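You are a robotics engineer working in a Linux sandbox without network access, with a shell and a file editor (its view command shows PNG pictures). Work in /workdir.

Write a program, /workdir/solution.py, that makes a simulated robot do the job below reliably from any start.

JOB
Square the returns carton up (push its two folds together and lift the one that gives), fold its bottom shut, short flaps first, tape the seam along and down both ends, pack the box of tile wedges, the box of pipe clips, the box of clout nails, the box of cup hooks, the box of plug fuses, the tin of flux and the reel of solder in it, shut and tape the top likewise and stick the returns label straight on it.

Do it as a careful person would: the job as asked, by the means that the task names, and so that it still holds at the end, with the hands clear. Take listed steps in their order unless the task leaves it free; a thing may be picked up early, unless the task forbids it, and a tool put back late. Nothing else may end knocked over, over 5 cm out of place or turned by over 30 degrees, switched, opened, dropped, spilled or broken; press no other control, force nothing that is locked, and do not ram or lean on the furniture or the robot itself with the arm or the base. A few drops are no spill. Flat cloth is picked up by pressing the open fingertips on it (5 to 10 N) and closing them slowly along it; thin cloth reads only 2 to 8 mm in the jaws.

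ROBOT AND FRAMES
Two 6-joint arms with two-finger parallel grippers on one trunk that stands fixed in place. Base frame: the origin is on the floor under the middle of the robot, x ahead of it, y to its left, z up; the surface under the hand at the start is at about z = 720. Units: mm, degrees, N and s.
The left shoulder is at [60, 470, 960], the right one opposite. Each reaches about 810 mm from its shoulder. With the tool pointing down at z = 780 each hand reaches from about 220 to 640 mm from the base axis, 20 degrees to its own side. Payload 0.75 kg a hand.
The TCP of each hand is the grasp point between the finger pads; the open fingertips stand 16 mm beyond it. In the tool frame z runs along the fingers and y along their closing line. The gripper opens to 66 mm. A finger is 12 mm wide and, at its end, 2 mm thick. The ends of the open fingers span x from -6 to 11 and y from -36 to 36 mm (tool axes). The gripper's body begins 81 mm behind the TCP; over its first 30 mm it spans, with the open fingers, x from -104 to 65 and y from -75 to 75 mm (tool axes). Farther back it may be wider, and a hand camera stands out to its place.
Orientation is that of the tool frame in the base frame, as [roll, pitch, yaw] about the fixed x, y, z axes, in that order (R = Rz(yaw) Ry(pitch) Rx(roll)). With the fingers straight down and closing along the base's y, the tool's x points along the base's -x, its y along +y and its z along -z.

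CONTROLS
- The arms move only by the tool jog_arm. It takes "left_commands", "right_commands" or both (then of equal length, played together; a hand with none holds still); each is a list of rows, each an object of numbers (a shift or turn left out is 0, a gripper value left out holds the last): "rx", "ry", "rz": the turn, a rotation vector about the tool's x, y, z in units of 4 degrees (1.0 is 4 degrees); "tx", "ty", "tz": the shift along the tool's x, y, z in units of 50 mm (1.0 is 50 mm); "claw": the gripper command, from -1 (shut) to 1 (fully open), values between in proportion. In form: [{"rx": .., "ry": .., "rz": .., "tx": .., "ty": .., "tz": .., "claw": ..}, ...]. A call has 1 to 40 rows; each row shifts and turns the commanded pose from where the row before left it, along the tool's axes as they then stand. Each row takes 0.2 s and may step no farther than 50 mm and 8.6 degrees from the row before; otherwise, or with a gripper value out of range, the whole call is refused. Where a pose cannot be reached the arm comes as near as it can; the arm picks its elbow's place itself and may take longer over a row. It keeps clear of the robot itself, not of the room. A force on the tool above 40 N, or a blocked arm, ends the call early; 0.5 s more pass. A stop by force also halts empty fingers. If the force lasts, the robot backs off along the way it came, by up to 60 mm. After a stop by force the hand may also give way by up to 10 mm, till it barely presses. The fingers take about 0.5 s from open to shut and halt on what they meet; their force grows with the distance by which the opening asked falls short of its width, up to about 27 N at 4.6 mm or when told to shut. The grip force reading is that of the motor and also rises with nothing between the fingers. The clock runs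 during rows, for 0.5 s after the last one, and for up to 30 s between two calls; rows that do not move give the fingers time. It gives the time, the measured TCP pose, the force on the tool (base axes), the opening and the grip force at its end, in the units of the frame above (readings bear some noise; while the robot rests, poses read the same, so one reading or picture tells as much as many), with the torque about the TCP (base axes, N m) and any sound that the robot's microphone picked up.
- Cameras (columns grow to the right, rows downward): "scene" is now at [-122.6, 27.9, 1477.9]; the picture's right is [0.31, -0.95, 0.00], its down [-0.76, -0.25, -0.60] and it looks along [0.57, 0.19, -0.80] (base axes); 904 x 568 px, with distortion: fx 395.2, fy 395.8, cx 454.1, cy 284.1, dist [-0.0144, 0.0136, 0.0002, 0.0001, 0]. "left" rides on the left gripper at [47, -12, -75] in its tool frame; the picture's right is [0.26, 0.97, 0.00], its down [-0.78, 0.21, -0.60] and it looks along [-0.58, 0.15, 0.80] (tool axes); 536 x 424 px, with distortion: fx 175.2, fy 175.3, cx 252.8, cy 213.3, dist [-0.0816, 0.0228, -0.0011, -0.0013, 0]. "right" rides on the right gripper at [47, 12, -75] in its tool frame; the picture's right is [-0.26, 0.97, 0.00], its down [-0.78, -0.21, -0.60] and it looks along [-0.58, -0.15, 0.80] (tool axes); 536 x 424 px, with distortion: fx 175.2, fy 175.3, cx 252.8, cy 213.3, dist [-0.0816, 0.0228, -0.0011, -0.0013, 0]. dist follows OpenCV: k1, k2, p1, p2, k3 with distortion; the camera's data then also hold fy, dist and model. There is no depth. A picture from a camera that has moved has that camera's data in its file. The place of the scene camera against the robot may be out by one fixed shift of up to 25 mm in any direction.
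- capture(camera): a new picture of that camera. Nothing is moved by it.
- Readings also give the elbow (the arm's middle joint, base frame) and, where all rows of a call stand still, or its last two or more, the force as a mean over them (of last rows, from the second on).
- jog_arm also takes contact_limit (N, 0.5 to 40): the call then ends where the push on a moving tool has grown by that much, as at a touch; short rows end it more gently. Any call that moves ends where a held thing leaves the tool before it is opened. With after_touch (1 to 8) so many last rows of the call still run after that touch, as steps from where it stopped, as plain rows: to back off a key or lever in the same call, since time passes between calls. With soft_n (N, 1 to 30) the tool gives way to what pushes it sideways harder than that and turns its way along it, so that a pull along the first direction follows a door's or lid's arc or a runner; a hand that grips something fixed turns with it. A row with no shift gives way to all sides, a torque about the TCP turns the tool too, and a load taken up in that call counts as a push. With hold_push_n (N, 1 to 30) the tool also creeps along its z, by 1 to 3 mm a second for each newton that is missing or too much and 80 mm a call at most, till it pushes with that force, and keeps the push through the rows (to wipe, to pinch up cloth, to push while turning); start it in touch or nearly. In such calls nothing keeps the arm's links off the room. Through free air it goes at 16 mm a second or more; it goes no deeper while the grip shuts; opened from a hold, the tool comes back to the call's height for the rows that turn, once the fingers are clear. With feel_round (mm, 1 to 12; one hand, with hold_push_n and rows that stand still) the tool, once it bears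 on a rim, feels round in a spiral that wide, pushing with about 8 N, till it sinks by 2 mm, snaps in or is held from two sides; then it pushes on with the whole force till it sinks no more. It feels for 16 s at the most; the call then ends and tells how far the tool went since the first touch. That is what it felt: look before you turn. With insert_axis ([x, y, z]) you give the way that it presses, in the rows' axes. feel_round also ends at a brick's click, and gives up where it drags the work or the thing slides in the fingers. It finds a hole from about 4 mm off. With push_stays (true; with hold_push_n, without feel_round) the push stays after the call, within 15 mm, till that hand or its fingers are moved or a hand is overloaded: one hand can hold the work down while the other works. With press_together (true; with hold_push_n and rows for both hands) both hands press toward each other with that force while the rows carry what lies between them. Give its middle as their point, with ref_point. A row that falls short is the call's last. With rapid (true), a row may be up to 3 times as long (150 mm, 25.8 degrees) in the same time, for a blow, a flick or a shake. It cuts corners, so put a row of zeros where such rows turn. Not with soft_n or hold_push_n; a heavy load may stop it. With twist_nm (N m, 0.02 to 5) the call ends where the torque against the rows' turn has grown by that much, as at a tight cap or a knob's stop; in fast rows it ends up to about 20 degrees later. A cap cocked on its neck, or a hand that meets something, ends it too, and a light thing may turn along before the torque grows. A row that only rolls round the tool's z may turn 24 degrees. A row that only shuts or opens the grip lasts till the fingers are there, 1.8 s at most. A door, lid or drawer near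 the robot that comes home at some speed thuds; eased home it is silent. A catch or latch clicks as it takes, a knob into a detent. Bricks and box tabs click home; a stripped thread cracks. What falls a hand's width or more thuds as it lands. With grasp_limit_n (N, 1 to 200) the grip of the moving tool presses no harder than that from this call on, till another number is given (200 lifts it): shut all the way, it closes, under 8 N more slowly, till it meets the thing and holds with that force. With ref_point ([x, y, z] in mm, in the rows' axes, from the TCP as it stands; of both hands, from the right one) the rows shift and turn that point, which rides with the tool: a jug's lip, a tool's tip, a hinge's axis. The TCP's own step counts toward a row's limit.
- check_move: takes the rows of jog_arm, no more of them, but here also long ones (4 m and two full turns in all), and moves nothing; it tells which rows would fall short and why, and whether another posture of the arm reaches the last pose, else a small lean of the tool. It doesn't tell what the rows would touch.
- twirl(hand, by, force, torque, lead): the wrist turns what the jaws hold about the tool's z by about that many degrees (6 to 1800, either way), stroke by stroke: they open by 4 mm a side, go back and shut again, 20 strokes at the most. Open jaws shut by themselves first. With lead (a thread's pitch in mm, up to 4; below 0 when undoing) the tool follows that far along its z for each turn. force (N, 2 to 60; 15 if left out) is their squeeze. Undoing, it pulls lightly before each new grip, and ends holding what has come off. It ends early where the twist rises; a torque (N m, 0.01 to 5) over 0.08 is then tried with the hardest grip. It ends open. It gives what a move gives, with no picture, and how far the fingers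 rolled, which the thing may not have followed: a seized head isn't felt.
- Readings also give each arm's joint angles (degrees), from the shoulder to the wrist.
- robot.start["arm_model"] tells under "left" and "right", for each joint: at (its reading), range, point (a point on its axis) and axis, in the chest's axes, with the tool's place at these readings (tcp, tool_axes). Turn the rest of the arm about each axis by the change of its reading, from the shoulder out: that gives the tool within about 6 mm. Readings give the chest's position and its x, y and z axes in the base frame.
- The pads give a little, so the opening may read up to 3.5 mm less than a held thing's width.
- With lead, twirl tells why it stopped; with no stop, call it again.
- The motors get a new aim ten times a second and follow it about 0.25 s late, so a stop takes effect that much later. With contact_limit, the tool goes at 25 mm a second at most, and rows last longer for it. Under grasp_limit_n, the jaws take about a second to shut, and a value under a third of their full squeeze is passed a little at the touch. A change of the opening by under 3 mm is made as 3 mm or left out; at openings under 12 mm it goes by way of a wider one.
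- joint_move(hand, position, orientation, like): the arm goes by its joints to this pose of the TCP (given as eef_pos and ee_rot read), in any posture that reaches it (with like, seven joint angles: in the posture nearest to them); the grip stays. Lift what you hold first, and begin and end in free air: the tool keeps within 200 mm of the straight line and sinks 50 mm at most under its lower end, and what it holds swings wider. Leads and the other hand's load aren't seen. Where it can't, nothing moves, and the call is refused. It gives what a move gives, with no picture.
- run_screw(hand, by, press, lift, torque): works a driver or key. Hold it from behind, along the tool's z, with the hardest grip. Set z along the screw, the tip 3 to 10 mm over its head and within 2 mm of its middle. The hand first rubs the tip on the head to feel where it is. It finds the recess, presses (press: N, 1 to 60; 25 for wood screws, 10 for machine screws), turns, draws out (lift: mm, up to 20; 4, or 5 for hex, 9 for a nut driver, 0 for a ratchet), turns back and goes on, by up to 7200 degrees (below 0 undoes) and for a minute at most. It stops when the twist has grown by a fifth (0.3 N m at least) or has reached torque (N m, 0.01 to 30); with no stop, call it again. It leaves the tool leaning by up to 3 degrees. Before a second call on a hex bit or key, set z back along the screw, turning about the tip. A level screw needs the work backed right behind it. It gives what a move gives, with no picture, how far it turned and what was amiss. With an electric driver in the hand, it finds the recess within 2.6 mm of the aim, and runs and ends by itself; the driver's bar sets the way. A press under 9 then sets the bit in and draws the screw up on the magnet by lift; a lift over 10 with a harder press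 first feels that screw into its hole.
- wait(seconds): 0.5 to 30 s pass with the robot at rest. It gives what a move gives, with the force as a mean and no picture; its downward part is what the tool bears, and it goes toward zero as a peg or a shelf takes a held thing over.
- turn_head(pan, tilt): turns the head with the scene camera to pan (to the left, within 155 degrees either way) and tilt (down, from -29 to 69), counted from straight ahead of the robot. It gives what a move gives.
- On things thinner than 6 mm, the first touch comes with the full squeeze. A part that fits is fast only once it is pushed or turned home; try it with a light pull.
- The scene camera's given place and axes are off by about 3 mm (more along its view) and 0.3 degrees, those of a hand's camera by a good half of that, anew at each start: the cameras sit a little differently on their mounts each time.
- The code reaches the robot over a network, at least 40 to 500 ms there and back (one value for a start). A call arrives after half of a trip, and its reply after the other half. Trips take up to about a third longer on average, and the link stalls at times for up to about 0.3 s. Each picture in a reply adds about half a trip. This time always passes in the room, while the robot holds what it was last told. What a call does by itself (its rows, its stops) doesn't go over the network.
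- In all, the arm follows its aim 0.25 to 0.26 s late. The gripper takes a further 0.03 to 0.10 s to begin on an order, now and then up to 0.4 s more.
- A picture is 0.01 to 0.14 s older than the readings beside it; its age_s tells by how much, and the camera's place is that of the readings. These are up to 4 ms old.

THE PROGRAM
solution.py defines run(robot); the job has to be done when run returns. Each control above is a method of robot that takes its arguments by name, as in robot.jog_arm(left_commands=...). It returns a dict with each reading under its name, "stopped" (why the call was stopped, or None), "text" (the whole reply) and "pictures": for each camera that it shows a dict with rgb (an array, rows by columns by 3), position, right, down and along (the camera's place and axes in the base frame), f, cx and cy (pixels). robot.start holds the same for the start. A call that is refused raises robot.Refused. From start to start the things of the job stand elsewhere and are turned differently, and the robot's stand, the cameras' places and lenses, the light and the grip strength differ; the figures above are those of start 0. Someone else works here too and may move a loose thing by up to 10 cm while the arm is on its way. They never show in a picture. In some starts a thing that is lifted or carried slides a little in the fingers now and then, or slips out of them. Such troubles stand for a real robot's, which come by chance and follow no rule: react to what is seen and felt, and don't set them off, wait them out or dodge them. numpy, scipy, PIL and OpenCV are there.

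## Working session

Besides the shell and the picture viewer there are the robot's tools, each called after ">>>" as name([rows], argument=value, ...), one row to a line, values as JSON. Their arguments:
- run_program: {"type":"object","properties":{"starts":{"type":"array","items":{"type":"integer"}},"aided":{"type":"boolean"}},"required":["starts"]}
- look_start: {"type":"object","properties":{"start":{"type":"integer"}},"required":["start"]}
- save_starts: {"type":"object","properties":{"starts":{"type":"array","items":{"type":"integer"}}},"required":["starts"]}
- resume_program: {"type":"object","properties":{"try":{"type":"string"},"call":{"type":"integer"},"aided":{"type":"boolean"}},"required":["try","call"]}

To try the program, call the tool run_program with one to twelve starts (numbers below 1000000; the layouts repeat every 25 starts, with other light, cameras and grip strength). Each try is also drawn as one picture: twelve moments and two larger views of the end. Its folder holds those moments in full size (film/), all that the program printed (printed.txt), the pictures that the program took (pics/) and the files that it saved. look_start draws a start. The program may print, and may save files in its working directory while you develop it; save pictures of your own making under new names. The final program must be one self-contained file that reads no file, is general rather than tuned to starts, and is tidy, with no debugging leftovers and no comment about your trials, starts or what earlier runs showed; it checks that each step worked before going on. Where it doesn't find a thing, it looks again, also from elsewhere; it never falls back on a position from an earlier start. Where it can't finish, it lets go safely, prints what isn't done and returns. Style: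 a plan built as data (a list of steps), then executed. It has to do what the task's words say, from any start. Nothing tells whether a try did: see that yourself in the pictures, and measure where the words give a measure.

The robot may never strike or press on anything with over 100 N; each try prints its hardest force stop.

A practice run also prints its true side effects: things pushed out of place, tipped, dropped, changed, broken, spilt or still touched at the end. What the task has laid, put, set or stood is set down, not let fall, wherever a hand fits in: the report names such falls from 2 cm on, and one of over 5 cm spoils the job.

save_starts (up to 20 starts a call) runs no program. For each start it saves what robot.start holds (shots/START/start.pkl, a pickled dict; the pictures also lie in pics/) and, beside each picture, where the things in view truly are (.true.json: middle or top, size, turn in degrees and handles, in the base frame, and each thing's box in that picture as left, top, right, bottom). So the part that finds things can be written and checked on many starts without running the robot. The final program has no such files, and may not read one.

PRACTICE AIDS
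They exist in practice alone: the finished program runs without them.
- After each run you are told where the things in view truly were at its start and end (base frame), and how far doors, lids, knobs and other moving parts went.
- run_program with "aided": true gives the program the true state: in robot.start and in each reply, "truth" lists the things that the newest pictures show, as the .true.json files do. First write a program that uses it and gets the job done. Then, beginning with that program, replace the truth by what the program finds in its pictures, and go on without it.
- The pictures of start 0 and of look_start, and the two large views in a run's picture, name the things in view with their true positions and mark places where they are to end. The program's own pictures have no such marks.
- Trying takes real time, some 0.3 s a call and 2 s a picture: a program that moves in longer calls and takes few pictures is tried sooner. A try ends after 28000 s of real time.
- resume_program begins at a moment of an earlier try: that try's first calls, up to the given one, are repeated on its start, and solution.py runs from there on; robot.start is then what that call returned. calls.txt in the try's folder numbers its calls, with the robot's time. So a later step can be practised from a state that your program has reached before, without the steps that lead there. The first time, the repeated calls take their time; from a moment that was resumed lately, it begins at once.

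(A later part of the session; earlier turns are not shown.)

>>> run_program(starts=[279,215,270,271,272,273,275,276,278,185,219,166], aided=true)

```text
start 279: the program ran to its end; ended at 408 s after 143 calls; force stops 0; side effects: none; picture: runs/121_start279/film.png
truly, at the start (base frame, mm): returns carton middle [417.0, 23.0, 722.0], turned -87.0 degrees; box of tile wedges middle [434.0, 237.0, 738.0], turned 15.0 degrees; returns carton inside top [372.0, 20.0, 808.0], turned -87.0 degrees; box of pipe clips middle [242.0, 204.0, 737.0], turned -85.0 degrees; box of clout nails middle [574.0, 207.0, 736.0], turned -58.0 degrees; box of cup hooks middle [289.0, 372.0, 734.0], turned -17.0 degrees; box of plug fuses middle [609.0, 60.0, 731.0], turned 175.0 degrees; tin of flux middle [596.0, 373.0, 737.0], turned -129.0 degrees; reel of solder middle [403.0, 365.0, 734.0], turned 169.0 degrees; returns label middle [677.0, -321.0, 795.0], turned -55.0 degrees; returns carton front bottom flap middle [323.0, 18.0, 722.0], turned to 0.0 degrees (shut 90.0, open 0.0); returns carton left bottom flap middle [325.0, 53.0, 729.0], turned to 0.0 degrees (shut 90.0, open 0.0); returns carton back bottom flap middle [332.0, -152.0, 732.0], turned to 0.0 degrees (shut 90.0, open 0.0); returns carton left wall middle [415.0, 58.0, 729.0], turned to 2.0 degrees (shut 90.0, open 0.0); returns carton back wall middle [426.0, -147.0, 732.0], turned to 178.0 degrees (shut 90.0, open 0.0); returns carton left top flap middle [505.0, 63.0, 729.0], turned to 0.0 degrees (shut 90.0, open 0.0)
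truly, at the end (base frame, mm): returns carton middle [434.0, 60.0, 722.0], turned -90.0 degrees; box of tile wedges middle [491.0, 366.0, 738.0], turned -14.0 degrees; box of pipe clips middle [242.0, 204.0, 737.0], turned -85.0 degrees; box of clout nails middle [277.0, 293.0, 736.0], turned -39.0 degrees; box of cup hooks middle [289.0, 372.0, 734.0], turned -17.0 degrees; box of plug fuses middle [494.0, 275.0, 731.0], turned -174.0 degrees; tin of flux middle [596.0, 373.0, 737.0], turned -129.0 degrees; reel of solder middle [403.0, 365.0, 734.0], turned 169.0 degrees; returns label middle [677.0, -321.0, 795.0], turned -55.0 degrees; returns carton left bottom flap middle [344.0, 187.0, 808.0], turned to 0.0 degrees (shut 90.0, open 0.0); returns carton left wall middle [434.0, 186.0, 808.0], turned to 93.2 degrees (shut 90.0, open 0.0); returns carton left top flap middle [524.0, 186.0, 808.0], turned to 0.0 degrees (shut 90.0, open 0.0); returns carton back bottom flap middle [340.0, 70.0, 895.0], turned to 0.0 degrees (shut 90.0, open 0.0); returns carton back wall middle [434.0, 69.0, 895.0], turned to 86.8 degrees (shut 90.0, open 0.0); returns carton back top flap middle [528.0, 69.0, 895.0], turned to 0.0 degrees (shut 90.0, open 0.0); returns carton front bottom flap middle [340.0, 60.0, 722.0], turned to 0.9 degrees (shut 90.0, open 0.0)
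truly, parts that move: returns carton front bottom flap turns from 90 (shut) to 0 (open) degrees: 0 at the start, 0 to 0.9 on the way, 0.9 at the end; returns carton left bottom flap turns from 90 (shut) to 0 (open) degrees: 0 at the start, 0 to 0 on the way, 0 at the end; returns carton back bottom flap turns from 90 (shut) to 0 (open) degrees: 0 at the start, 0 to 0 on the way, 0 at the end; returns carton left wall turns from 90 (shut) to 0 (open) degrees: 2 at the start, 2 to 135 on the way, 93.2 at the end; returns carton back wall turns from 90 (shut) to 0 (open) degrees: 178 at the start, 45 to 178 on the way, 86.8 at the end; returns carton left top flap turns from 90 (shut) to 0 (open) degrees: 0 at the start, 0 to 0 on the way, 0 at the end; returns carton front top flap turns from 90 (shut) to 0 (open) degrees: 0 at the start, 0 to 0 on the way, 0 at the end; returns carton back top flap turns from 90 (shut) to 0 (open) degrees: 0 at the start, 0 to 0 on the way, 0 at the end
CRACK tip 8.5 span18 -8.9 span30 -27.7 True
done

start 215: the program ran to its end; ended at 323 s after 123 calls; force stops 0; side effects: none; picture: runs/121_start215/film.png
truly, at the start (base frame, mm): returns carton middle [419.0, -93.0, 722.0], turned -83.0 degrees; box of tile wedges middle [451.0, 180.0, 738.0], turned -92.0 degrees; returns carton inside top [375.0, -98.0, 808.0], turned -83.0 degrees; box of pipe clips middle [295.0, 149.0, 737.0], turned 84.0 degrees; box of clout nails middle [360.0, 250.0, 736.0], turned -52.0 degrees; box of cup hooks middle [540.0, 241.0, 734.0], turned -95.0 degrees; box of plug fuses middle [493.0, 84.0, 731.0], turned -50.0 degrees; tin of flux middle [600.0, 119.0, 737.0], turned 157.0 degrees; reel of solder middle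 [648.0, -125.0, 734.0], turned 95.0 degrees; returns label middle [666.0, -359.0, 795.0], turned -75.0 degrees; returns carton back bottom flap middle [346.0, -273.0, 732.0], turned to 0.0 degrees (shut 90.0, open 0.0); returns carton back wall middle [439.0, -262.0, 732.0], turned to 178.0 degrees (shut 90.0, open 0.0); returns carton front bottom flap middle [326.0, -104.0, 722.0], turned to 0.0 degrees (shut 90.0, open 0.0); returns carton left bottom flap middle [326.0, -69.0, 729.0], turned to 0.0 degrees (shut 90.0, open 0.0); returns carton left wall middle [415.0, -58.0, 729.0], turned to 2.0 degrees (shut 90.0, open 0.0); returns carton back top flap middle [532.0, -251.0, 732.0], turned to 0.0 degrees (shut 90.0, open 0.0)
truly, at the end (base frame, mm): returns carton middle [421.0, -96.0, 722.0], turned -84.0 degrees; box of tile wedges middle [451.0, 180.0, 738.0], turned -92.0 degrees; box of pipe clips middle [295.0, 206.0, 737.0], turned -138.0 degrees; box of clout nails middle [360.0, 250.0, 736.0], turned -52.0 degrees; box of cup hooks middle [540.0, 241.0, 734.0], turned -95.0 degrees; box of plug fuses middle [457.0, 262.0, 731.0], turned -28.0 degrees; tin of flux middle [600.0, 119.0, 737.0], turned 157.0 degrees; returns label middle [666.0, -359.0, 795.0], turned -75.0 degrees; returns carton left wall middle [407.0, 29.0, 808.0], turned to 93.0 degrees (shut 90.0, open 0.0); returns carton left bottom flap middle [318.0, 20.0, 808.0], turned to 0.0 degrees (shut 90.0, open 0.0); returns carton left top flap middle [497.0, 39.0, 808.0], turned to 0.0 degrees (shut 90.0, open 0.0); returns carton back wall middle [420.0, -87.0, 895.0], turned to 87.0 degrees (shut 90.0, open 0.0); returns carton back bottom flap middle [326.0, -97.0, 895.0],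 turned to 0.0 degrees (shut 90.0, open 0.0); returns carton back top flap middle [513.0, -77.0, 895.0], turned to 0.0 degrees (shut 90.0, open 0.0); returns carton front bottom flap middle [327.0, -106.0, 722.0], turned to 0.6 degrees (shut 90.0, open 0.0); returns carton right bottom flap middle [344.0, -222.0, 808.0], turned to -0.0 degrees (shut 90.0, open 0.0)
truly, parts that move: returns carton back bottom flap turns from 90 (shut) to 0 (open) degrees: 0 at the start, 0 to 0 on the way, 0 at the end; returns carton back wall turns from 90 (shut) to 0 (open) degrees: 178 at the start, 45 to 178 on the way, 87 at the end; returns carton front bottom flap turns from 90 (shut) to 0 (open) degrees: 0 at the start, 0 to 0.6 on the way, 0.6 at the end; returns carton left bottom flap turns from 90 (shut) to 0 (open) degrees: 0 at the start, 0 to 0 on the way, 0 at the end; returns carton left wall turns from 90 (shut) to 0 (open) degrees: 2 at the start, 2 to 135 on the way, 93 at the end; returns carton back top flap turns from 90 (shut) to 0 (open) degrees: 0 at the start, 0 to 0 on the way, 0 at the end; returns carton left top flap turns from 90 (shut) to 0 (open) degrees: 0 at the start, 0 to 0 on the way, 0 at the end; returns carton front top flap turns from 90 (shut) to 0 (open) degrees: 0 at the start, 0 to 0 on the way, 0 at the end
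CRACK tip 9.4 span18 -7.8 span30 -24.1 True
done

start 270: the program ran to its end; ended at 312 s after 99 calls; force stops 0; side effects: none; picture: runs/121_start270/film.png
truly, at the start (base frame, mm): returns carton middle [329.0, 11.0, 722.0], turned -88.0 degrees; box of tile wedges middle [434.0, 236.0, 738.0], turned 92.0 degrees; returns carton inside top [285.0, 9.0, 808.0], turned -88.0 degrees; box of pipe clips middle [295.0, 248.0, 737.0], turned -156.0 degrees; box of clout nails middle [416.0, 351.0, 736.0], turned -171.0 degrees; box of cup hooks middle [307.0, 368.0, 734.0], turned -60.0 degrees; box of plug fuses middle [552.0, 350.0, 731.0], turned 67.0 degrees; tin of flux middle [569.0, 253.0, 737.0], turned -105.0 degrees; reel of solder middle [589.0, 110.0, 734.0], turned 4.0 degrees; returns label middle [712.0, -249.0, 795.0], turned -87.0 degrees; returns carton front bottom flap middle [236.0, 7.0, 722.0], turned to 0.0 degrees (shut 90.0, open 0.0); returns carton left bottom flap middle [238.0, 42.0, 729.0], turned to 0.0 degrees (shut 90.0, open 0.0); returns carton left wall middle [328.0, 46.0, 729.0], turned to 2.0 degrees (shut 90.0, open 0.0); returns carton back wall middle [336.0, -159.0, 732.0], turned to 178.0 degrees (shut 90.0, open 0.0); returns carton back bottom flap middle [242.0, -163.0, 732.0], turned to 0.0 degrees (shut 90.0, open 0.0); returns carton left top flap middle [418.0, 49.0, 729.0], turned to 0.0 degrees (shut 90.0, open 0.0)
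truly, at the end (base frame, mm): returns carton middle [338.0, 4.0, 722.0], turned -88.0 degrees; box of tile wedges middle [434.0, 236.0, 738.0], turned 92.0 degrees; box of pipe clips middle [295.0, 248.0, 737.0], turned -156.0 degrees; box of clout nails middle [416.0, 351.0, 736.0], turned -171.0 degrees; box of cup hooks middle [307.0, 368.0, 734.0], turned -60.0 degrees; box of plug fuses middle [552.0, 350.0, 731.0], turned 67.0 degrees; tin of flux middle [569.0, 253.0, 737.0], turned -105.0 degrees; reel of solder middle [589.0, 110.0, 734.0], turned 4.0 degrees; returns label middle [712.0, -249.0, 795.0], turned -87.0 degrees; returns carton left bottom flap middle [243.0, 127.0, 808.0], turned to 0.0 degrees (shut 90.0, open 0.0); returns carton left wall middle [333.0, 131.0, 808.0], turned to 93.1 degrees (shut 90.0, open 0.0); returns carton left top flap middle [423.0, 134.0, 808.0], turned to 0.0 degrees (shut 90.0, open 0.0); returns carton back bottom flap middle [243.0, 10.0, 895.0], turned to -0.0 degrees (shut 90.0, open 0.0); returns carton back wall middle [337.0, 14.0, 895.0], turned to 86.9 degrees (shut 90.0, open 0.0); returns carton back top flap middle [431.0, 17.0, 895.0], turned to 0.0 degrees (shut 90.0, open 0.0); returns carton front bottom flap middle [244.0, 1.0, 722.0], turned to 0.8 degrees (shut 90.0, open 0.0)
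truly, parts that move: returns carton front bottom flap turns from 90 (shut) to 0 (open) degrees: 0 at the start, 0 to 0.8 on the way, 0.8 at the end; returns carton left bottom flap turns from 90 (shut) to 0 (open) degrees: 0 at the start, 0 to 0 on the way, 0 at the end; returns carton left wall turns from 90 (shut) to 0 (open) degrees: 2 at the start, 2 to 135 on the way, 93.1 at the end; returns carton back wall turns from 90 (shut) to 0 (open) degrees: 178 at the start, 45 to 178 on the way, 86.9 at the end; returns carton back bottom flap turns from 90 (shut) to 0 (open) degrees: 0 at the start, 0 to 0 on the way, -0 at the end; returns carton left top flap turns from 90 (shut) to 0 (open) degrees: 0 at the start, 0 to 0 on the way, 0 at the end; returns carton front top flap turns from 90 (shut) to 0 (open) degrees: 0 at the start, 0 to 0.1 on the way, 0.1 at the end; returns carton back top flap turns from 90 (shut) to 0 (open) degrees: 0 at the start, 0 to 0 on the way, 0 at the end
CRACK tip 11.9 span18 -7.5 span30 -24.5 True
done

start 271: the program ran to its end; ended at 346 s after 111 calls; force stops 0; side effects: none; picture: runs/121_start271/film.png
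truly, at the start (base frame, mm): returns carton middle [307.0, -8.0, 722.0], turned -81.0 degrees; box of tile wedges middle [490.0, 320.0, 738.0], turned 22.0 degrees; returns carton inside top [263.0, -15.0, 808.0], turned -81.0 degrees; box of pipe clips middle [306.0, 271.0, 737.0], turned -166.0 degrees; box of clout nails middle [350.0, 359.0, 736.0], turned -95.0 degrees; box of cup hooks middle [274.0, 368.0, 734.0], turned -71.0 degrees; box of plug fuses middle [610.0, 153.0, 731.0], turned 16.0 degrees; tin of flux middle [597.0, 299.0, 737.0], turned -162.0 degrees; reel of solder middle [485.0, 209.0, 734.0], turned 25.0 degrees; returns label middle [711.0, -259.0, 795.0], turned -77.0 degrees; returns carton left wall middle [301.0, 27.0, 729.0], turned to 2.0 degrees (shut 90.0, open 0.0); returns carton front top flap middle [400.0, 7.0, 722.0], turned to 0.0 degrees (shut 90.0, open 0.0); returns carton left top flap middle [390.0, 41.0, 729.0], turned to 0.0 degrees (shut 90.0, open 0.0); returns carton back wall middle [334.0, -175.0, 732.0], turned to 178.0 degrees (shut 90.0, open 0.0); returns carton back top flap middle [427.0, -160.0, 732.0], turned to 0.0 degrees (shut 90.0, open 0.0); returns carton left bottom flap middle [212.0, 12.0, 729.0], turned to 0.0 degrees (shut 90.0, open 0.0)
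truly, at the end (base frame, mm): returns carton middle [352.0, 31.0, 722.0], turned -89.0 degrees; box of tile wedges middle [490.0, 320.0, 738.0], turned 22.0 degrees; box of pipe clips middle [306.0, 271.0, 737.0], turned -166.0 degrees; box of clout nails middle [350.0, 359.0, 736.0], turned -95.0 degrees; box of cup hooks middle [274.0, 368.0, 734.0], turned -71.0 degrees; box of plug fuses middle [610.0, 153.0, 731.0], turned 16.0 degrees; tin of flux middle [597.0, 299.0, 737.0], turned -162.0 degrees; reel of solder middle [426.0, 375.0, 734.0], turned 44.0 degrees; returns label middle [711.0, -259.0, 795.0], turned -77.0 degrees; returns carton left bottom flap middle [260.0, 157.0, 808.0], turned to 0.0 degrees (shut 90.0, open 0.0); returns carton left wall middle [350.0, 158.0, 808.0], turned to 93.2 degrees (shut 90.0, open 0.0); returns carton left top flap middle [440.0, 159.0, 808.0], turned to 0.0 degrees (shut 90.0, open 0.0); returns carton back bottom flap middle [258.0, 40.0, 895.0], turned to -0.0 degrees (shut 90.0, open 0.0); returns carton back wall middle [351.0, 41.0, 895.0], turned to 86.8 degrees (shut 90.0, open 0.0); returns carton back top flap middle [445.0, 42.0, 895.0], turned to 0.0 degrees (shut 90.0, open 0.0); returns carton front bottom flap middle [258.0, 30.0, 722.0], turned to 0.3 degrees (shut 90.0, open 0.0)
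truly, parts that move: returns carton left wall turns from 90 (shut) to 0 (open) degrees: 2 at the start, 2 to 135 on the way, 93.2 at the end; returns carton front top flap turns from 90 (shut) to 0 (open) degrees: 0 at the start, 0 to 0 on the way, 0 at the end; returns carton left top flap turns from 90 (shut) to 0 (open) degrees: 0 at the start, 0 to 0 on the way, 0 at the end; returns carton back wall turns from 90 (shut) to 0 (open) degrees: 178 at the start, 45 to 178 on the way, 86.8 at the end; returns carton back top flap turns from 90 (shut) to 0 (open) degrees: 0 at the start, 0 to 0 on the way, 0 at the end; returns carton left bottom flap turns from 90 (shut) to 0 (open) degrees: 0 at the start, 0 to 0 on the way, 0 at the end; returns carton back bottom flap turns from 90 (shut) to 0 (open) degrees: 0 at the start, 0 to 0 on the way, -0 at the end; returns carton front bottom flap turns from 90 (shut) to 0 (open) degrees: 0 at the start, 0 to 0.4 on the way, 0.3 at the end
CRACK tip 12.2 span18 -8.1 span30 -24.2 True
done

start 272: the program ran to its end; ended at 284 s after 105 calls; force stops 0; side effects: none; picture: runs/121_start272/film.png
truly, at the start (base frame, mm): returns carton middle [390.0, 25.0, 722.0], turned -90.0 degrees; box of tile wedges middle [628.0, 104.0, 738.0], turned 7.0 degrees; returns carton inside top [345.0, 25.0, 808.0], turned -90.0 degrees; box of pipe clips middle [264.0, 228.0, 737.0], turned 49.0 degrees; box of clout nails middle [357.0, 407.0, 736.0], turned -176.0 degrees; box of cup hooks middle [274.0, 394.0, 734.0], turned 108.0 degrees; box of plug fuses middle [506.0, 284.0, 731.0], turned 103.0 degrees; tin of flux middle [501.0, 398.0, 737.0], turned 55.0 degrees; reel of solder middle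 [628.0, 247.0, 734.0], turned -166.0 degrees; returns label middle [615.0, -295.0, 795.0], turned -90.0 degrees; returns carton left wall middle [390.0, 60.0, 729.0], turned to 2.0 degrees (shut 90.0, open 0.0); returns carton front bottom flap middle [296.0, 25.0, 722.0], turned to 0.0 degrees (shut 90.0, open 0.0); returns carton left bottom flap middle [300.0, 60.0, 729.0], turned to 0.0 degrees (shut 90.0, open 0.0); returns carton back wall middle [390.0, -145.0, 732.0], turned to 178.0 degrees (shut 90.0, open 0.0); returns carton back bottom flap middle [296.0, -145.0, 732.0], turned to 0.0 degrees (shut 90.0, open 0.0); returns carton left top flap middle [480.0, 60.0, 729.0], turned to 0.0 degrees (shut 90.0, open 0.0)
truly, at the end (base frame, mm): returns carton middle [385.0, 17.0, 722.0], turned -91.0 degrees; box of tile wedges middle [628.0, 104.0, 738.0], turned 7.0 degrees; box of pipe clips middle [412.0, 322.0, 737.0], turned -23.0 degrees; box of clout nails middle [357.0, 407.0, 736.0], turned -176.0 degrees; box of cup hooks middle [274.0, 394.0, 734.0], turned 108.0 degrees; box of plug fuses middle [506.0, 284.0, 731.0], turned 103.0 degrees; tin of flux middle [501.0, 398.0, 737.0], turned 55.0 degrees; reel of solder middle [628.0, 247.0, 734.0], turned -166.0 degrees; returns label middle [615.0, -295.0, 795.0], turned -90.0 degrees; returns carton left bottom flap middle [298.0, 145.0, 808.0], turned to 0.0 degrees (shut 90.0, open 0.0); returns carton left wall middle [388.0, 143.0, 808.0], turned to 92.9 degrees (shut 90.0, open 0.0); returns carton left top flap middle [478.0, 141.0, 808.0], turned to 0.0 degrees (shut 90.0, open 0.0); returns carton back bottom flap middle [291.0, 28.0, 895.0], turned to 0.0 degrees (shut 90.0, open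 0.0); returns carton back wall middle [385.0, 26.0, 895.0], turned to 87.1 degrees (shut 90.0, open 0.0); returns carton back top flap middle [479.0, 24.0, 895.0], turned to 0.0 degrees (shut 90.0, open 0.0); returns carton front bottom flap middle [291.0, 19.0, 722.0], turned to 0.8 degrees (shut 90.0, open 0.0)
truly, parts that move: returns carton left wall turns from 90 (shut) to 0 (open) degrees: 2 at the start, 2 to 135 on the way, 92.9 at the end; returns carton front bottom flap turns from 90 (shut) to 0 (open) degrees: 0 at the start, 0 to 0.9 on the way, 0.8 at the end; returns carton left bottom flap turns from 90 (shut) to 0 (open) degrees: 0 at the start, 0 to 0 on the way, 0 at the end; returns carton back wall turns from 90 (shut) to 0 (open) degrees: 178 at the start, 45 to 178 on the way, 87.1 at the end; returns carton back bottom flap turns from 90 (shut) to 0 (open) degrees: 0 at the start, 0 to 0 on the way, 0 at the end; returns carton left top flap turns from 90 (shut) to 0 (open) degrees: 0 at the start, 0 to 0 on the way, 0 at the end; returns carton front top flap turns from 90 (shut) to 0 (open) degrees: 0 at the start, 0 to 0 on the way, 0 at the end; returns carton back top flap turns from 90 (shut) to 0 (open) degrees: 0 at the start, 0 to 0 on the way, 0 at the end
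CRACK tip 11.6 span18 -8.9 span30 -27.8 True
done

start 273: the program ran to its end; ended at 318 s after 115 calls; force stops 0; side effects: none; picture: runs/121_start273/film.png
truly, at the start (base frame, mm): returns carton middle [397.0, -17.0, 722.0], turned -95.0 degrees; box of tile wedges middle [331.0, 373.0, 738.0], turned 72.0 degrees; returns carton inside top [353.0, -13.0, 808.0], turned -95.0 degrees; box of pipe clips middle [265.0, 270.0, 737.0], turned -27.0 degrees; box of clout nails middle [363.0, 238.0, 736.0], turned 118.0 degrees; box of cup hooks middle [581.0, 244.0, 734.0], turned -53.0 degrees; box of plug fuses middle [478.0, 238.0, 731.0], turned -150.0 degrees; tin of flux middle [522.0, 341.0, 737.0], turned 135.0 degrees; reel of solder middle [615.0, 60.0, 734.0], turned 101.0 degrees; returns label middle [638.0, -261.0, 795.0], turned -89.0 degrees; returns carton front bottom flap middle [304.0, -9.0, 722.0], turned to 0.0 degrees (shut 90.0, open 0.0); returns carton left bottom flap middle [310.0, 26.0, 729.0], turned to 0.0 degrees (shut 90.0, open 0.0); returns carton back bottom flap middle [289.0, -178.0, 732.0], turned to 0.0 degrees (shut 90.0, open 0.0); returns carton left wall middle [400.0, 18.0, 729.0], turned to 2.0 degrees (shut 90.0, open 0.0); returns carton back wall middle [382.0, -186.0, 732.0], turned to 178.0 degrees (shut 90.0, open 0.0); returns carton front top flap middle [491.0, -25.0, 722.0], turned to 0.0 degrees (shut 90.0, open 0.0)
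truly, at the end (base frame, mm): returns carton middle [394.0, 19.0, 722.0], turned -88.0 degrees; box of tile wedges middle [331.0, 373.0, 738.0], turned 72.0 degrees; box of pipe clips middle [265.0, 270.0, 737.0], turned -27.0 degrees; box of clout nails middle [426.0, 363.0, 736.0], turned 165.0 degrees; box of cup hooks middle [581.0, 244.0, 734.0], turned -53.0 degrees; box of plug fuses middle [478.0, 238.0, 731.0], turned -150.0 degrees; tin of flux middle [522.0, 341.0, 737.0], turned 135.0 degrees; returns label middle [638.0, -261.0, 795.0], turned -89.0 degrees; returns carton left wall middle [391.0, 145.0, 808.0], turned to 93.1 degrees (shut 90.0, open 0.0); returns carton left bottom flap middle [301.0, 143.0, 808.0], turned to 0.0 degrees (shut 90.0, open 0.0); returns carton left top flap middle [480.0, 148.0, 808.0], turned to 0.0 degrees (shut 90.0, open 0.0); returns carton back wall middle [394.0, 28.0, 895.0], turned to 86.9 degrees (shut 90.0, open 0.0); returns carton back bottom flap middle [300.0, 25.0, 895.0], turned to 0.0 degrees (shut 90.0, open 0.0); returns carton back top flap middle [488.0, 31.0, 895.0], turned to 0.0 degrees (shut 90.0, open 0.0); returns carton front bottom flap middle [301.0, 16.0, 722.0], turned to 0.1 degrees (shut 90.0, open 0.0); red tape gun middle [426.0, -376.0, 749.0], turned 2.0 degrees
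truly, parts that move: returns carton front bottom flap turns from 90 (shut) to 0 (open) degrees: 0 at the start, 0 to 0.1 on the way, 0.1 at the end; returns carton left bottom flap turns from 90 (shut) to 0 (open) degrees: 0 at the start, 0 to 0 on the way, 0 at the end; returns carton back bottom flap turns from 90 (shut) to 0 (open) degrees: 0 at the start, 0 to 0 on the way, 0 at the end; returns carton left wall turns from 90 (shut) to 0 (open) degrees: 2 at the start, 2 to 135 on the way, 93.1 at the end; returns carton back wall turns from 90 (shut) to 0 (open) degrees: 178 at the start, 45 to 178 on the way, 86.9 at the end; returns carton front top flap turns from 90 (shut) to 0 (open) degrees: 0 at the start, 0 to 0.1 on the way, 0 at the end; returns carton back top flap turns from 90 (shut) to 0 (open) degrees: 0 at the start, 0 to 0 on the way, 0 at the end; returns carton left top flap turns from 90 (shut) to 0 (open) degrees: 0 at the start, 0 to 0 on the way, 0 at the end
CRACK tip 8.5 span18 -9.1 span30 -26.4 True
done

start 275: the program ran to its end; ended at 334 s after 111 calls; force stops 0; side effects: none; picture: runs/121_start275/film.png
truly, at the start (base frame, mm): returns carton middle [318.0, -11.0, 722.0], turned -79.0 degrees; box of tile wedges middle [567.0, 162.0, 738.0], turned 11.0 degrees; returns carton inside top [274.0, -20.0, 808.0], turned -79.0 degrees; box of pipe clips middle [280.0, 210.0, 737.0], turned 10.0 degrees; box of clout nails middle [457.0, 198.0, 736.0], turned 13.0 degrees; box of cup hooks middle [284.0, 342.0, 734.0], turned -62.0 degrees; box of plug fuses middle [534.0, -17.0, 731.0], turned -28.0 degrees; tin of flux middle [488.0, 361.0, 737.0], turned 29.0 degrees; reel of solder middle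 [594.0, 268.0, 734.0], turned -48.0 degrees; returns label middle [708.0, -230.0, 795.0], turned -99.0 degrees; returns carton front bottom flap middle [226.0, -29.0, 722.0], turned to 0.0 degrees (shut 90.0, open 0.0); returns carton left wall middle [311.0, 23.0, 729.0], turned to 2.0 degrees (shut 90.0, open 0.0); returns carton left bottom flap middle [223.0, 6.0, 729.0], turned to 0.0 degrees (shut 90.0, open 0.0); returns carton back wall middle [351.0, -178.0, 732.0], turned to 178.0 degrees (shut 90.0, open 0.0); returns carton back bottom flap middle [259.0, -196.0, 732.0], turned to 0.0 degrees (shut 90.0, open 0.0); returns carton left top flap middle [399.0, 41.0, 729.0], turned to 0.0 degrees (shut 90.0, open 0.0)
truly, at the end (base frame, mm): returns carton middle [347.0, -19.0, 722.0], turned -90.0 degrees; box of tile wedges middle [567.0, 162.0, 738.0], turned 11.0 degrees; box of pipe clips middle [280.0, 210.0, 737.0], turned 10.0 degrees; box of clout nails middle [457.0, 198.0, 736.0], turned 13.0 degrees; box of cup hooks middle [284.0, 342.0, 734.0], turned -62.0 degrees; box of plug fuses middle [600.0, 362.0, 731.0], turned -11.0 degrees; tin of flux middle [488.0, 361.0, 737.0], turned 29.0 degrees; reel of solder middle [594.0, 268.0, 734.0], turned -48.0 degrees; returns label middle [708.0, -230.0, 795.0], turned -99.0 degrees; returns carton left bottom flap middle [258.0, 109.0, 808.0], turned to 0.0 degrees (shut 90.0, open 0.0); returns carton left wall middle [348.0, 108.0, 808.0], turned to 93.1 degrees (shut 90.0, open 0.0); returns carton left top flap middle [438.0, 107.0, 808.0], turned to 0.0 degrees (shut 90.0, open 0.0); returns carton back bottom flap middle [253.0, -8.0, 895.0], turned to 0.0 degrees (shut 90.0, open 0.0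); returns carton back wall middle [347.0, -9.0, 895.0], turned to 86.9 degrees (shut 90.0, open 0.0); returns carton back top flap middle [440.0, -10.0, 895.0], turned to 0.0 degrees (shut 90.0, open 0.0); returns carton front bottom flap middle [253.0, -18.0, 722.0], turned to 0.1 degrees (shut 90.0, open 0.0)
truly, parts that move: returns carton front bottom flap turns from 90 (shut) to 0 (open) degrees: 0 at the start, 0 to 0.1 on the way, 0.1 at the end; returns carton left wall turns from 90 (shut) to 0 (open) degrees: 2 at the start, 2 to 135 on the way, 93.1 at the end; returns carton left bottom flap turns from 90 (shut) to 0 (open) degrees: 0 at the start, 0 to 0 on the way, 0 at the end; returns carton back wall turns from 90 (shut) to 0 (open) degrees: 178 at the start, 45 to 178 on the way, 86.9 at the end; returns carton back bottom flap turns from 90 (shut) to 0 (open) degrees: 0 at the start, 0 to 0 on the way, 0 at the end; returns carton left top flap turns from 90 (shut) to 0 (open) degrees: 0 at the start, 0 to 0 on the way, 0 at the end; returns carton front top flap turns from 90 (shut) to 0 (open) degrees: 0 at the start, 0 to 0 on the way, 0 at the end; returns carton back top flap turns from 90 (shut) to 0 (open) degrees: 0 at the start, 0 to 0 on the way, 0 at the end
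CRACK tip 10.1 span18 -8.1 span30 -25.2 True
done

start 276: the program ran to its end; ended at 603 s after 226 calls; force stops 0; side effects: none; picture: runs/121_start276/film.png
truly, at the start (base frame, mm): returns carton middle [350.0, -133.0, 722.0], turned -90.0 degrees; box of tile wedges middle [618.0, 193.0, 738.0], turned 79.0 degrees; returns carton inside top [305.0, -133.0, 808.0], turned -90.0 degrees; box of pipe clips middle [267.0, 169.0, 737.0], turned 97.0 degrees; box of clout nails middle [582.0, -34.0, 736.0], turned 42.0 degrees; box of cup hooks middle [373.0, 196.0, 734.0], turned 40.0 degrees; box of plug fuses middle [477.0, 251.0, 731.0], turned -128.0 degrees; tin of flux middle [318.0, 57.0, 737.0], turned 131.0 degrees; reel of solder middle [390.0, 280.0, 734.0], turned -3.0 degrees; returns label middle [676.0, -369.0, 795.0], turned -117.0 degrees; returns carton back top flap middle [444.0, -302.0, 732.0], turned to 0.0 degrees (shut 90.0, open 0.0); returns carton back wall middle [351.0, -303.0, 732.0], turned to 178.0 degrees (shut 90.0, open 0.0); returns carton front top flap middle [443.0, -132.0, 722.0], turned to 0.0 degrees (shut 90.0, open 0.0); returns carton left top flap middle [439.0, -97.0, 729.0], turned to 0.0 degrees (shut 90.0, open 0.0); returns carton left wall middle [349.0, -98.0, 729.0], turned to 2.0 degrees (shut 90.0, open 0.0); returns carton back bottom flap middle [257.0, -303.0, 732.0], turned to 0.0 degrees (shut 90.0, open 0.0)
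truly, at the end (base frame, mm): returns carton middle [352.0, -39.0, 722.0], turned -90.0 degrees; box of tile wedges middle [618.0, 193.0, 738.0], turned 79.0 degrees; box of pipe clips middle [276.0, 272.0, 737.0], turned 107.0 degrees; box of clout nails middle [583.0, -186.0, 736.0], turned 45.0 degrees; box of cup hooks middle [373.0, 196.0, 734.0], turned 40.0 degrees; box of plug fuses middle [477.0, 251.0, 731.0], turned -128.0 degrees; tin of flux middle [564.0, 275.0, 737.0], turned 161.0 degrees; reel of solder middle [390.0, 280.0, 734.0], turned -3.0 degrees; returns label middle [676.0, -369.0, 795.0], turned -117.0 degrees; returns carton left bottom flap middle [261.0, 87.0, 808.0], turned to 0.0 degrees (shut 90.0, open 0.0); returns carton left wall middle [351.0, 87.0, 808.0], turned to 93.1 degrees (shut 90.0, open 0.0); returns carton left top flap middle [441.0, 88.0, 808.0], turned to 0.0 degrees (shut 90.0, open 0.0); returns carton back bottom flap middle [258.0, -30.0, 895.0], turned to 0.0 degrees (shut 90.0, open 0.0); returns carton back wall middle [352.0, -30.0, 895.0], turned to 86.9 degrees (shut 90.0, open 0.0); returns carton back top flap middle [446.0, -29.0, 895.0], turned to 0.0 degrees (shut 90.0, open 0.0); returns carton front bottom flap middle [258.0, -39.0, 722.0], turned to 0.6 degrees (shut 90.0, open 0.0)
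truly, parts that move: returns carton back top flap turns from 90 (shut) to 0 (open) degrees: 0 at the start, 0 to 0 on the way, 0 at the end; returns carton back wall turns from 90 (shut) to 0 (open) degrees: 178 at the start, 45 to 178 on the way, 86.9 at the end; returns carton front top flap turns from 90 (shut) to 0 (open) degrees: 0 at the start, 0 to 0 on the way, 0 at the end; returns carton left top flap turns from 90 (shut) to 0 (open) degrees: 0 at the start, 0 to 0 on the way, 0 at the end; returns carton left wall turns from 90 (shut) to 0 (open) degrees: 2 at the start, 2 to 135 on the way, 93.1 at the end; returns carton back bottom flap turns from 90 (shut) to 0 (open) degrees: 0 at the start, 0 to 0 on the way, 0 at the end; returns carton left bottom flap turns from 90 (shut) to 0 (open) degrees: 0 at the start, 0 to 0 on the way, 0 at the end; returns carton front bottom flap turns from 90 (shut) to 0 (open) degrees: 0 at the start, 0 to 0.6 on the way, 0.6 at the end
find the things: the tin of flux is nowhere to be seen
CRACK tip 10.9 span18 -8.1 span30 -23.9 True
done

start 278: the program ran to its end; ended at 409 s after 151 calls; force stops 0; side effects: none; picture: runs/121_start278/film.png
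truly, at the start (base frame, mm): returns carton middle [363.0, -121.0, 722.0], turned -68.0 degrees; box of tile wedges middle [449.0, 102.0, 738.0], turned -177.0 degrees; returns carton inside top [321.0, -137.0, 808.0], turned -68.0 degrees; box of pipe clips middle [293.0, 108.0, 737.0], turned -24.0 degrees; box of clout nails middle [421.0, 309.0, 736.0], turned 18.0 degrees; box of cup hooks middle [321.0, 268.0, 734.0], turned -118.0 degrees; box of plug fuses middle [561.0, 236.0, 731.0], turned -153.0 degrees; tin of flux middle [541.0, -3.0, 737.0], turned -17.0 degrees; reel of solder middle [554.0, 100.0, 734.0], turned -3.0 degrees; returns label middle [716.0, -377.0, 795.0], turned -93.0 degrees; returns carton left wall middle [350.0, -88.0, 729.0], turned to 2.0 degrees (shut 90.0, open 0.0); returns carton left bottom flap middle [266.0, -122.0, 729.0], turned to 0.0 degrees (shut 90.0, open 0.0); returns carton front bottom flap middle [276.0, -156.0, 722.0], turned to 0.0 degrees (shut 90.0, open 0.0); returns carton left top flap middle [433.0, -54.0, 729.0], turned to 0.0 degrees (shut 90.0, open 0.0); returns carton front top flap middle [450.0, -85.0, 722.0], turned to 0.0 degrees (shut 90.0, open 0.0); returns carton back wall middle [426.0, -278.0, 732.0], turned to 178.0 degrees (shut 90.0, open 0.0)
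truly, at the end (base frame, mm): returns carton middle [351.0, -93.0, 722.0], turned -88.0 degrees; box of tile wedges middle [397.0, 190.0, 738.0], turned 141.0 degrees; box of pipe clips middle [524.0, 302.0, 737.0], turned 10.0 degrees; box of clout nails middle [421.0, 309.0, 736.0], turned 18.0 degrees; box of cup hooks middle [321.0, 268.0, 734.0], turned -118.0 degrees; box of plug fuses middle [561.0, 236.0, 731.0], turned -153.0 degrees; tin of flux middle [504.0, 174.0, 737.0], turned -3.0 degrees; reel of solder middle [554.0, 100.0, 734.0], turned -3.0 degrees; returns label middle [716.0, -377.0, 795.0], turned -93.0 degrees; returns carton left bottom flap middle [258.0, 29.0, 809.0], turned to 0.0 degrees (shut 90.0, open 0.0); returns carton left wall middle [347.0, 32.0, 809.0], turned to 91.9 degrees (shut 90.0, open 0.0); returns carton left top flap middle [437.0, 35.0, 809.0], turned to 0.0 degrees (shut 90.0, open 0.0); returns carton back bottom flap middle [257.0, -90.0, 895.0], turned to -0.0 degrees (shut 90.0, open 0.0); returns carton back wall middle [351.0, -87.0, 895.0], turned to 88.1 degrees (shut 90.0, open 0.0); returns carton back top flap middle [445.0, -84.0, 895.0], turned to -0.0 degrees (shut 90.0, open 0.0); returns carton front bottom flap middle [257.0, -95.0, 722.0], turned to 0.2 degrees (shut 90.0, open 0.0)
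truly, parts that move: returns carton left wall turns from 90 (shut) to 0 (open) degrees: 2 at the start, 2 to 134.5 on the way, 91.9 at the end; returns carton left bottom flap turns from 90 (shut) to 0 (open) degrees: 0 at the start, 0 to 0 on the way, 0 at the end; returns carton front bottom flap turns from 90 (shut) to 0 (open) degrees: 0 at the start, 0 to 0.2 on the way, 0.2 at the end; returns carton left top flap turns from 90 (shut) to 0 (open) degrees: 0 at the start, 0 to 0 on the way, 0 at the end; returns carton front top flap turns from 90 (shut) to 0 (open) degrees: 0 at the start, 0 to 0 on the way, 0 at the end; returns carton back wall turns from 90 (shut) to 0 (open) degrees: 178 at the start, 45.5 to 178 on the way, 88.1 at the end; returns carton back bottom flap turns from 90 (shut) to 0 (open) degrees: 0 at the start, 0 to 0 on the way, -0 at the end; returns carton back top flap turns from 90 (shut) to 0 (open) degrees: 0 at the start, 0 to 0 on the way, -0 at the end
clear the working room: the box of tile wedges is not where it was
CRACK tip 9.6 span18 -9.0 span30 -25.4 True
done

start 185: the program ran to its end; ended at 317 s after 122 calls; force stops 0; side effects: none; picture: runs/121_start185/film.png
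truly, at the start (base frame, mm): returns carton middle [338.0, -8.0, 722.0], turned -86.0 degrees; box of tile wedges middle [307.0, 243.0, 738.0], turned -95.0 degrees; returns carton inside top [294.0, -11.0, 808.0], turned -86.0 degrees; box of pipe clips middle [432.0, 203.0, 737.0], turned 48.0 degrees; box of clout nails middle [536.0, 195.0, 736.0], turned -7.0 degrees; box of cup hooks middle [483.0, 312.0, 734.0], turned 109.0 degrees; box of plug fuses middle [530.0, 86.0, 731.0], turned -154.0 degrees; tin of flux middle [564.0, 305.0, 737.0], turned -2.0 degrees; reel of solder middle [528.0, -105.0, 734.0], turned -30.0 degrees; returns label middle [668.0, -308.0, 795.0], turned -93.0 degrees; returns carton back wall middle [349.0, -177.0, 732.0], turned to 178.0 degrees (shut 90.0, open 0.0); returns carton back bottom flap middle [256.0, -183.0, 732.0], turned to 0.0 degrees (shut 90.0, open 0.0); returns carton back top flap middle [443.0, -171.0, 732.0], turned to 0.0 degrees (shut 90.0, open 0.0); returns carton left wall middle [336.0, 27.0, 729.0], turned to 2.0 degrees (shut 90.0, open 0.0); returns carton front bottom flap middle [245.0, -14.0, 722.0], turned to 0.0 degrees (shut 90.0, open 0.0); returns carton front top flap middle [432.0, -2.0, 722.0], turned to 0.0 degrees (shut 90.0, open 0.0)
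truly, at the end (base frame, mm): returns carton middle [335.0, -12.0, 722.0], turned -86.0 degrees; box of tile wedges middle [307.0, 243.0, 738.0], turned -95.0 degrees; box of pipe clips middle [379.0, 322.0, 737.0], turned -25.0 degrees; box of clout nails middle [536.0, 195.0, 736.0], turned -7.0 degrees; box of cup hooks middle [483.0, 312.0, 734.0], turned 109.0 degrees; box of plug fuses middle [530.0, 86.0, 731.0], turned -154.0 degrees; tin of flux middle [564.0, 305.0, 737.0], turned -2.0 degrees; reel of solder middle [548.0, -308.0, 734.0], turned -55.0 degrees; returns label middle [668.0, -308.0, 795.0], turned -93.0 degrees; returns carton left bottom flap middle [237.0, 108.0, 808.0], turned to 0.0 degrees (shut 90.0, open 0.0); returns carton left wall middle [327.0, 114.0, 808.0], turned to 93.0 degrees (shut 90.0, open 0.0); returns carton left top flap middle [417.0, 119.0, 808.0], turned to 0.0 degrees (shut 90.0, open 0.0); returns carton back bottom flap middle [240.0, -9.0, 895.0], turned to 0.0 degrees (shut 90.0, open 0.0); returns carton back wall middle [334.0, -3.0, 895.0], turned to 87.0 degrees (shut 90.0, open 0.0); returns carton back top flap middle [428.0, 3.0, 895.0], turned to 0.0 degrees (shut 90.0, open 0.0); returns carton front bottom flap middle [241.0, -18.0, 722.0], turned to 0.3 degrees (shut 90.0, open 0.0)
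truly, parts that move: returns carton back wall turns from 90 (shut) to 0 (open) degrees: 178 at the start, 45 to 178 on the way, 87 at the end; returns carton back bottom flap turns from 90 (shut) to 0 (open) degrees: 0 at the start, 0 to 0 on the way, 0 at the end; returns carton back top flap turns from 90 (shut) to 0 (open) degrees: 0 at the start, 0 to 0 on the way, 0 at the end; returns carton left wall turns from 90 (shut) to 0 (open) degrees: 2 at the start, 2 to 135 on the way, 93 at the end; returns carton front bottom flap turns from 90 (shut) to 0 (open) degrees: 0 at the start, 0 to 0.3 on the way, 0.3 at the end; returns carton front top flap turns from 90 (shut) to 0 (open) degrees: 0 at the start, 0 to 0 on the way, 0 at the end; returns carton left bottom flap turns from 90 (shut) to 0 (open) degrees: 0 at the start, 0 to 0 on the way, 0 at the end; returns carton left top flap turns from 90 (shut) to 0 (open) degrees: 0 at the start, 0 to 0 on the way, 0 at the end
CRACK tip 9.3 span18 -9.6 span30 -25.8 True
done

start 219: the program ran to its end; ended at 383 s after 146 calls; force stops 0; side effects: none; picture: runs/121_start219/film.png
truly, at the start (base frame, mm): returns carton middle [273.0, -42.0, 722.0], turned -73.0 degrees; box of tile wedges middle [490.0, 272.0, 738.0], turned 170.0 degrees; returns carton inside top [230.0, -54.0, 808.0], turned -73.0 degrees; box of pipe clips middle [220.0, 203.0, 737.0], turned -92.0 degrees; box of clout nails middle [401.0, 255.0, 736.0], turned -85.0 degrees; box of cup hooks middle [316.0, 245.0, 734.0], turned 49.0 degrees; box of plug fuses middle [342.0, 160.0, 731.0], turned 13.0 degrees; tin of flux middle [307.0, 339.0, 737.0], turned 105.0 degrees; reel of solder middle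 [560.0, 60.0, 734.0], turned -144.0 degrees; returns label middle [582.0, -363.0, 795.0], turned -87.0 degrees; returns carton back top flap middle [412.0, -177.0, 732.0], turned to 0.0 degrees (shut 90.0, open 0.0); returns carton back wall middle [322.0, -204.0, 732.0], turned to 178.0 degrees (shut 90.0, open 0.0); returns carton left top flap middle [349.0, 18.0, 729.0], turned to 0.0 degrees (shut 90.0, open 0.0); returns carton front top flap middle [363.0, -15.0, 722.0], turned to 0.0 degrees (shut 90.0, open 0.0); returns carton left wall middle [263.0, -8.0, 729.0], turned to 2.0 degrees (shut 90.0, open 0.0); returns carton back bottom flap middle [232.0, -231.0, 732.0], turned to 0.0 degrees (shut 90.0, open 0.0)
truly, at the end (base frame, mm): returns carton middle [345.0, 25.0, 722.0], turned -90.0 degrees; box of tile wedges middle [490.0, 272.0, 738.0], turned 170.0 degrees; box of pipe clips middle [568.0, 328.0, 737.0], turned -75.0 degrees; box of clout nails middle [401.0, 255.0, 736.0], turned -85.0 degrees; box of cup hooks middle [262.0, 268.0, 734.0], turned -75.0 degrees; box of plug fuses middle [550.0, 182.0, 731.0], turned -30.0 degrees; tin of flux middle [307.0, 339.0, 737.0], turned 105.0 degrees; returns label middle [582.0, -363.0, 795.0], turned -87.0 degrees; returns carton left bottom flap middle [256.0, 152.0, 808.0], turned to 0.0 degrees (shut 90.0, open 0.0); returns carton left wall middle [346.0, 151.0, 808.0], turned to 93.1 degrees (shut 90.0, open 0.0); returns carton left top flap middle [436.0, 151.0, 808.0], turned to 0.0 degrees (shut 90.0, open 0.0); returns carton back bottom flap middle [251.0, 35.0, 895.0], turned to 0.0 degrees (shut 90.0, open 0.0); returns carton back wall middle [345.0, 34.0, 895.0], turned to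 86.9 degrees (shut 90.0, open 0.0); returns carton back top flap middle [439.0, 34.0, 895.0], turned to 0.0 degrees (shut 90.0, open 0.0); returns carton front bottom flap middle [251.0, 25.0, 722.0], turned to 0.4 degrees (shut 90.0, open 0.0); red tape gun middle [336.0, -390.0, 749.0], turned 15.0 degrees
truly, parts that move: returns carton back top flap turns from 90 (shut) to 0 (open) degrees: 0 at the start, 0 to 0 on the way, 0 at the end; returns carton back wall turns from 90 (shut) to 0 (open) degrees: 178 at the start, 45 to 178 on the way, 86.9 at the end; returns carton left top flap turns from 90 (shut) to 0 (open) degrees: 0 at the start, 0 to 0 on the way, 0 at the end; returns carton front top flap turns from 90 (shut) to 0 (open) degrees: 0 at the start, 0 to 0.1 on the way, 0 at the end; returns carton left wall turns from 90 (shut) to 0 (open) degrees: 2 at the start, 2 to 135 on the way, 93.1 at the end; returns carton back bottom flap turns from 90 (shut) to 0 (open) degrees: 0 at the start, 0 to 0 on the way, 0 at the end; returns carton left bottom flap turns from 90 (shut) to 0 (open) degrees: 0 at the start, 0 to 0 on the way, 0 at the end; returns carton front bottom flap turns from 90 (shut) to 0 (open) degrees: 0 at the start, 0 to 0.4 on the way, 0.4 at the end
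CRACK tip 9.9 span18 -9.0 span30 -25.2 True
done

start 166: the program ran to its end; ended at 329 s after 114 calls; force stops 0; side effects: none; picture: runs/121_start166/film.png
truly, at the start (base frame, mm): box of tile wedges middle [465.0, 189.0, 738.0], turned 95.0 degrees; returns carton inside top [440.0, -3.0, 808.0], turned -103.0 degrees; box of pipe clips middle [465.0, 291.0, 737.0], turned 89.0 degrees; box of clout nails middle [584.0, 360.0, 736.0], turned -86.0 degrees; box of cup hooks middle [390.0, 379.0, 734.0], turned -78.0 degrees; box of plug fuses middle [668.0, 128.0, 731.0], turned 16.0 degrees; tin of flux middle [565.0, 212.0, 737.0], turned 64.0 degrees; reel of solder middle [665.0, 318.0, 734.0], turned 141.0 degrees; returns label middle [688.0, -267.0, 795.0], turned -99.0 degrees; returns carton back bottom flap middle [355.0, -158.0, 732.0], turned to 0.0 degrees (shut 90.0, open 0.0); returns carton front bottom flap middle [392.0, 8.0, 722.0], turned to 0.0 degrees (shut 90.0, open 0.0); returns carton right bottom flap middle [351.0, -193.0, 725.0], turned to -0.0 degrees (shut 90.0, open 0.0); returns carton left bottom flap middle [403.0, 41.0, 729.0], turned to 0.0 degrees (shut 90.0, open 0.0); returns carton back wall middle [447.0, -179.0, 732.0], turned to 178.0 degrees (shut 90.0, open 0.0); returns carton left wall middle [491.0, 22.0, 729.0], turned to 2.0 degrees (shut 90.0, open 0.0); returns carton back top flap middle [538.0, -199.0, 732.0], turned to 0.0 degrees (shut 90.0, open 0.0)
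truly, at the end (base frame, mm): returns carton middle [483.0, -18.0, 722.0], turned -103.0 degrees; box of tile wedges middle [483.0, 385.0, 738.0], turned 169.0 degrees; box of pipe clips middle [465.0, 291.0, 737.0], turned 89.0 degrees; box of clout nails middle [584.0, 360.0, 736.0], turned -86.0 degrees; box of cup hooks middle [390.0, 379.0, 734.0], turned -78.0 degrees; box of plug fuses middle [629.0, 272.0, 731.0], turned 6.0 degrees; tin of flux middle [565.0, 212.0, 737.0], turned 64.0 degrees; reel of solder middle [665.0, 320.0, 734.0], turned 140.0 degrees; returns label middle [688.0, -267.0, 795.0], turned -99.0 degrees; returns carton left bottom flap middle [422.0, 125.0, 808.0], turned to 0.0 degrees (shut 90.0, open 0.0); returns carton left wall middle [510.0, 105.0, 808.0], turned to 93.1 degrees (shut 90.0, open 0.0); returns carton left top flap middle [598.0, 86.0, 808.0], turned to 0.0 degrees (shut 90.0, open 0.0); returns carton back bottom flap middle [393.0, 11.0, 895.0], turned to 0.0 degrees (shut 90.0, open 0.0); returns carton back wall middle [485.0, -9.0, 895.0], turned to 86.9 degrees (shut 90.0, open 0.0); returns carton front bottom flap middle [391.0, 2.0, 722.0], turned to 0.4 degrees (shut 90.0, open 0.0); returns carton back top flap middle [576.0, -29.0, 895.0], turned to 0.0 degrees (shut 90.0, open 0.0)
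truly, parts that move: returns carton back bottom flap turns from 90 (shut) to 0 (open) degrees: 0 at the start, 0 to 0 on the way, 0 at the end; returns carton front bottom flap turns from 90 (shut) to 0 (open) degrees: 0 at the start, 0 to 0.4 on the way, 0.4 at the end; returns carton right bottom flap turns from 90 (shut) to 0 (open) degrees: -0 at the start, -0 to -0 on the way, -0 at the end; returns carton left bottom flap turns from 90 (shut) to 0 (open) degrees: 0 at the start, 0 to 0 on the way, 0 at the end; returns carton back wall turns from 90 (shut) to 0 (open) degrees: 178 at the start, 45 to 178 on the way, 86.9 at the end; returns carton left wall turns from 90 (shut) to 0 (open) degrees: 2 at the start, 2 to 135 on the way, 93.1 at the end; returns carton back top flap turns from 90 (shut) to 0 (open) degrees: 0 at the start, 0 to 0 on the way, 0 at the end; returns carton left top flap turns from 90 (shut) to 0 (open) degrees: 0 at the start, 0 to 0 on the way, 0 at the end
CRACK tip 11.6 span18 -7.4 span30 -24.1 True
done
```

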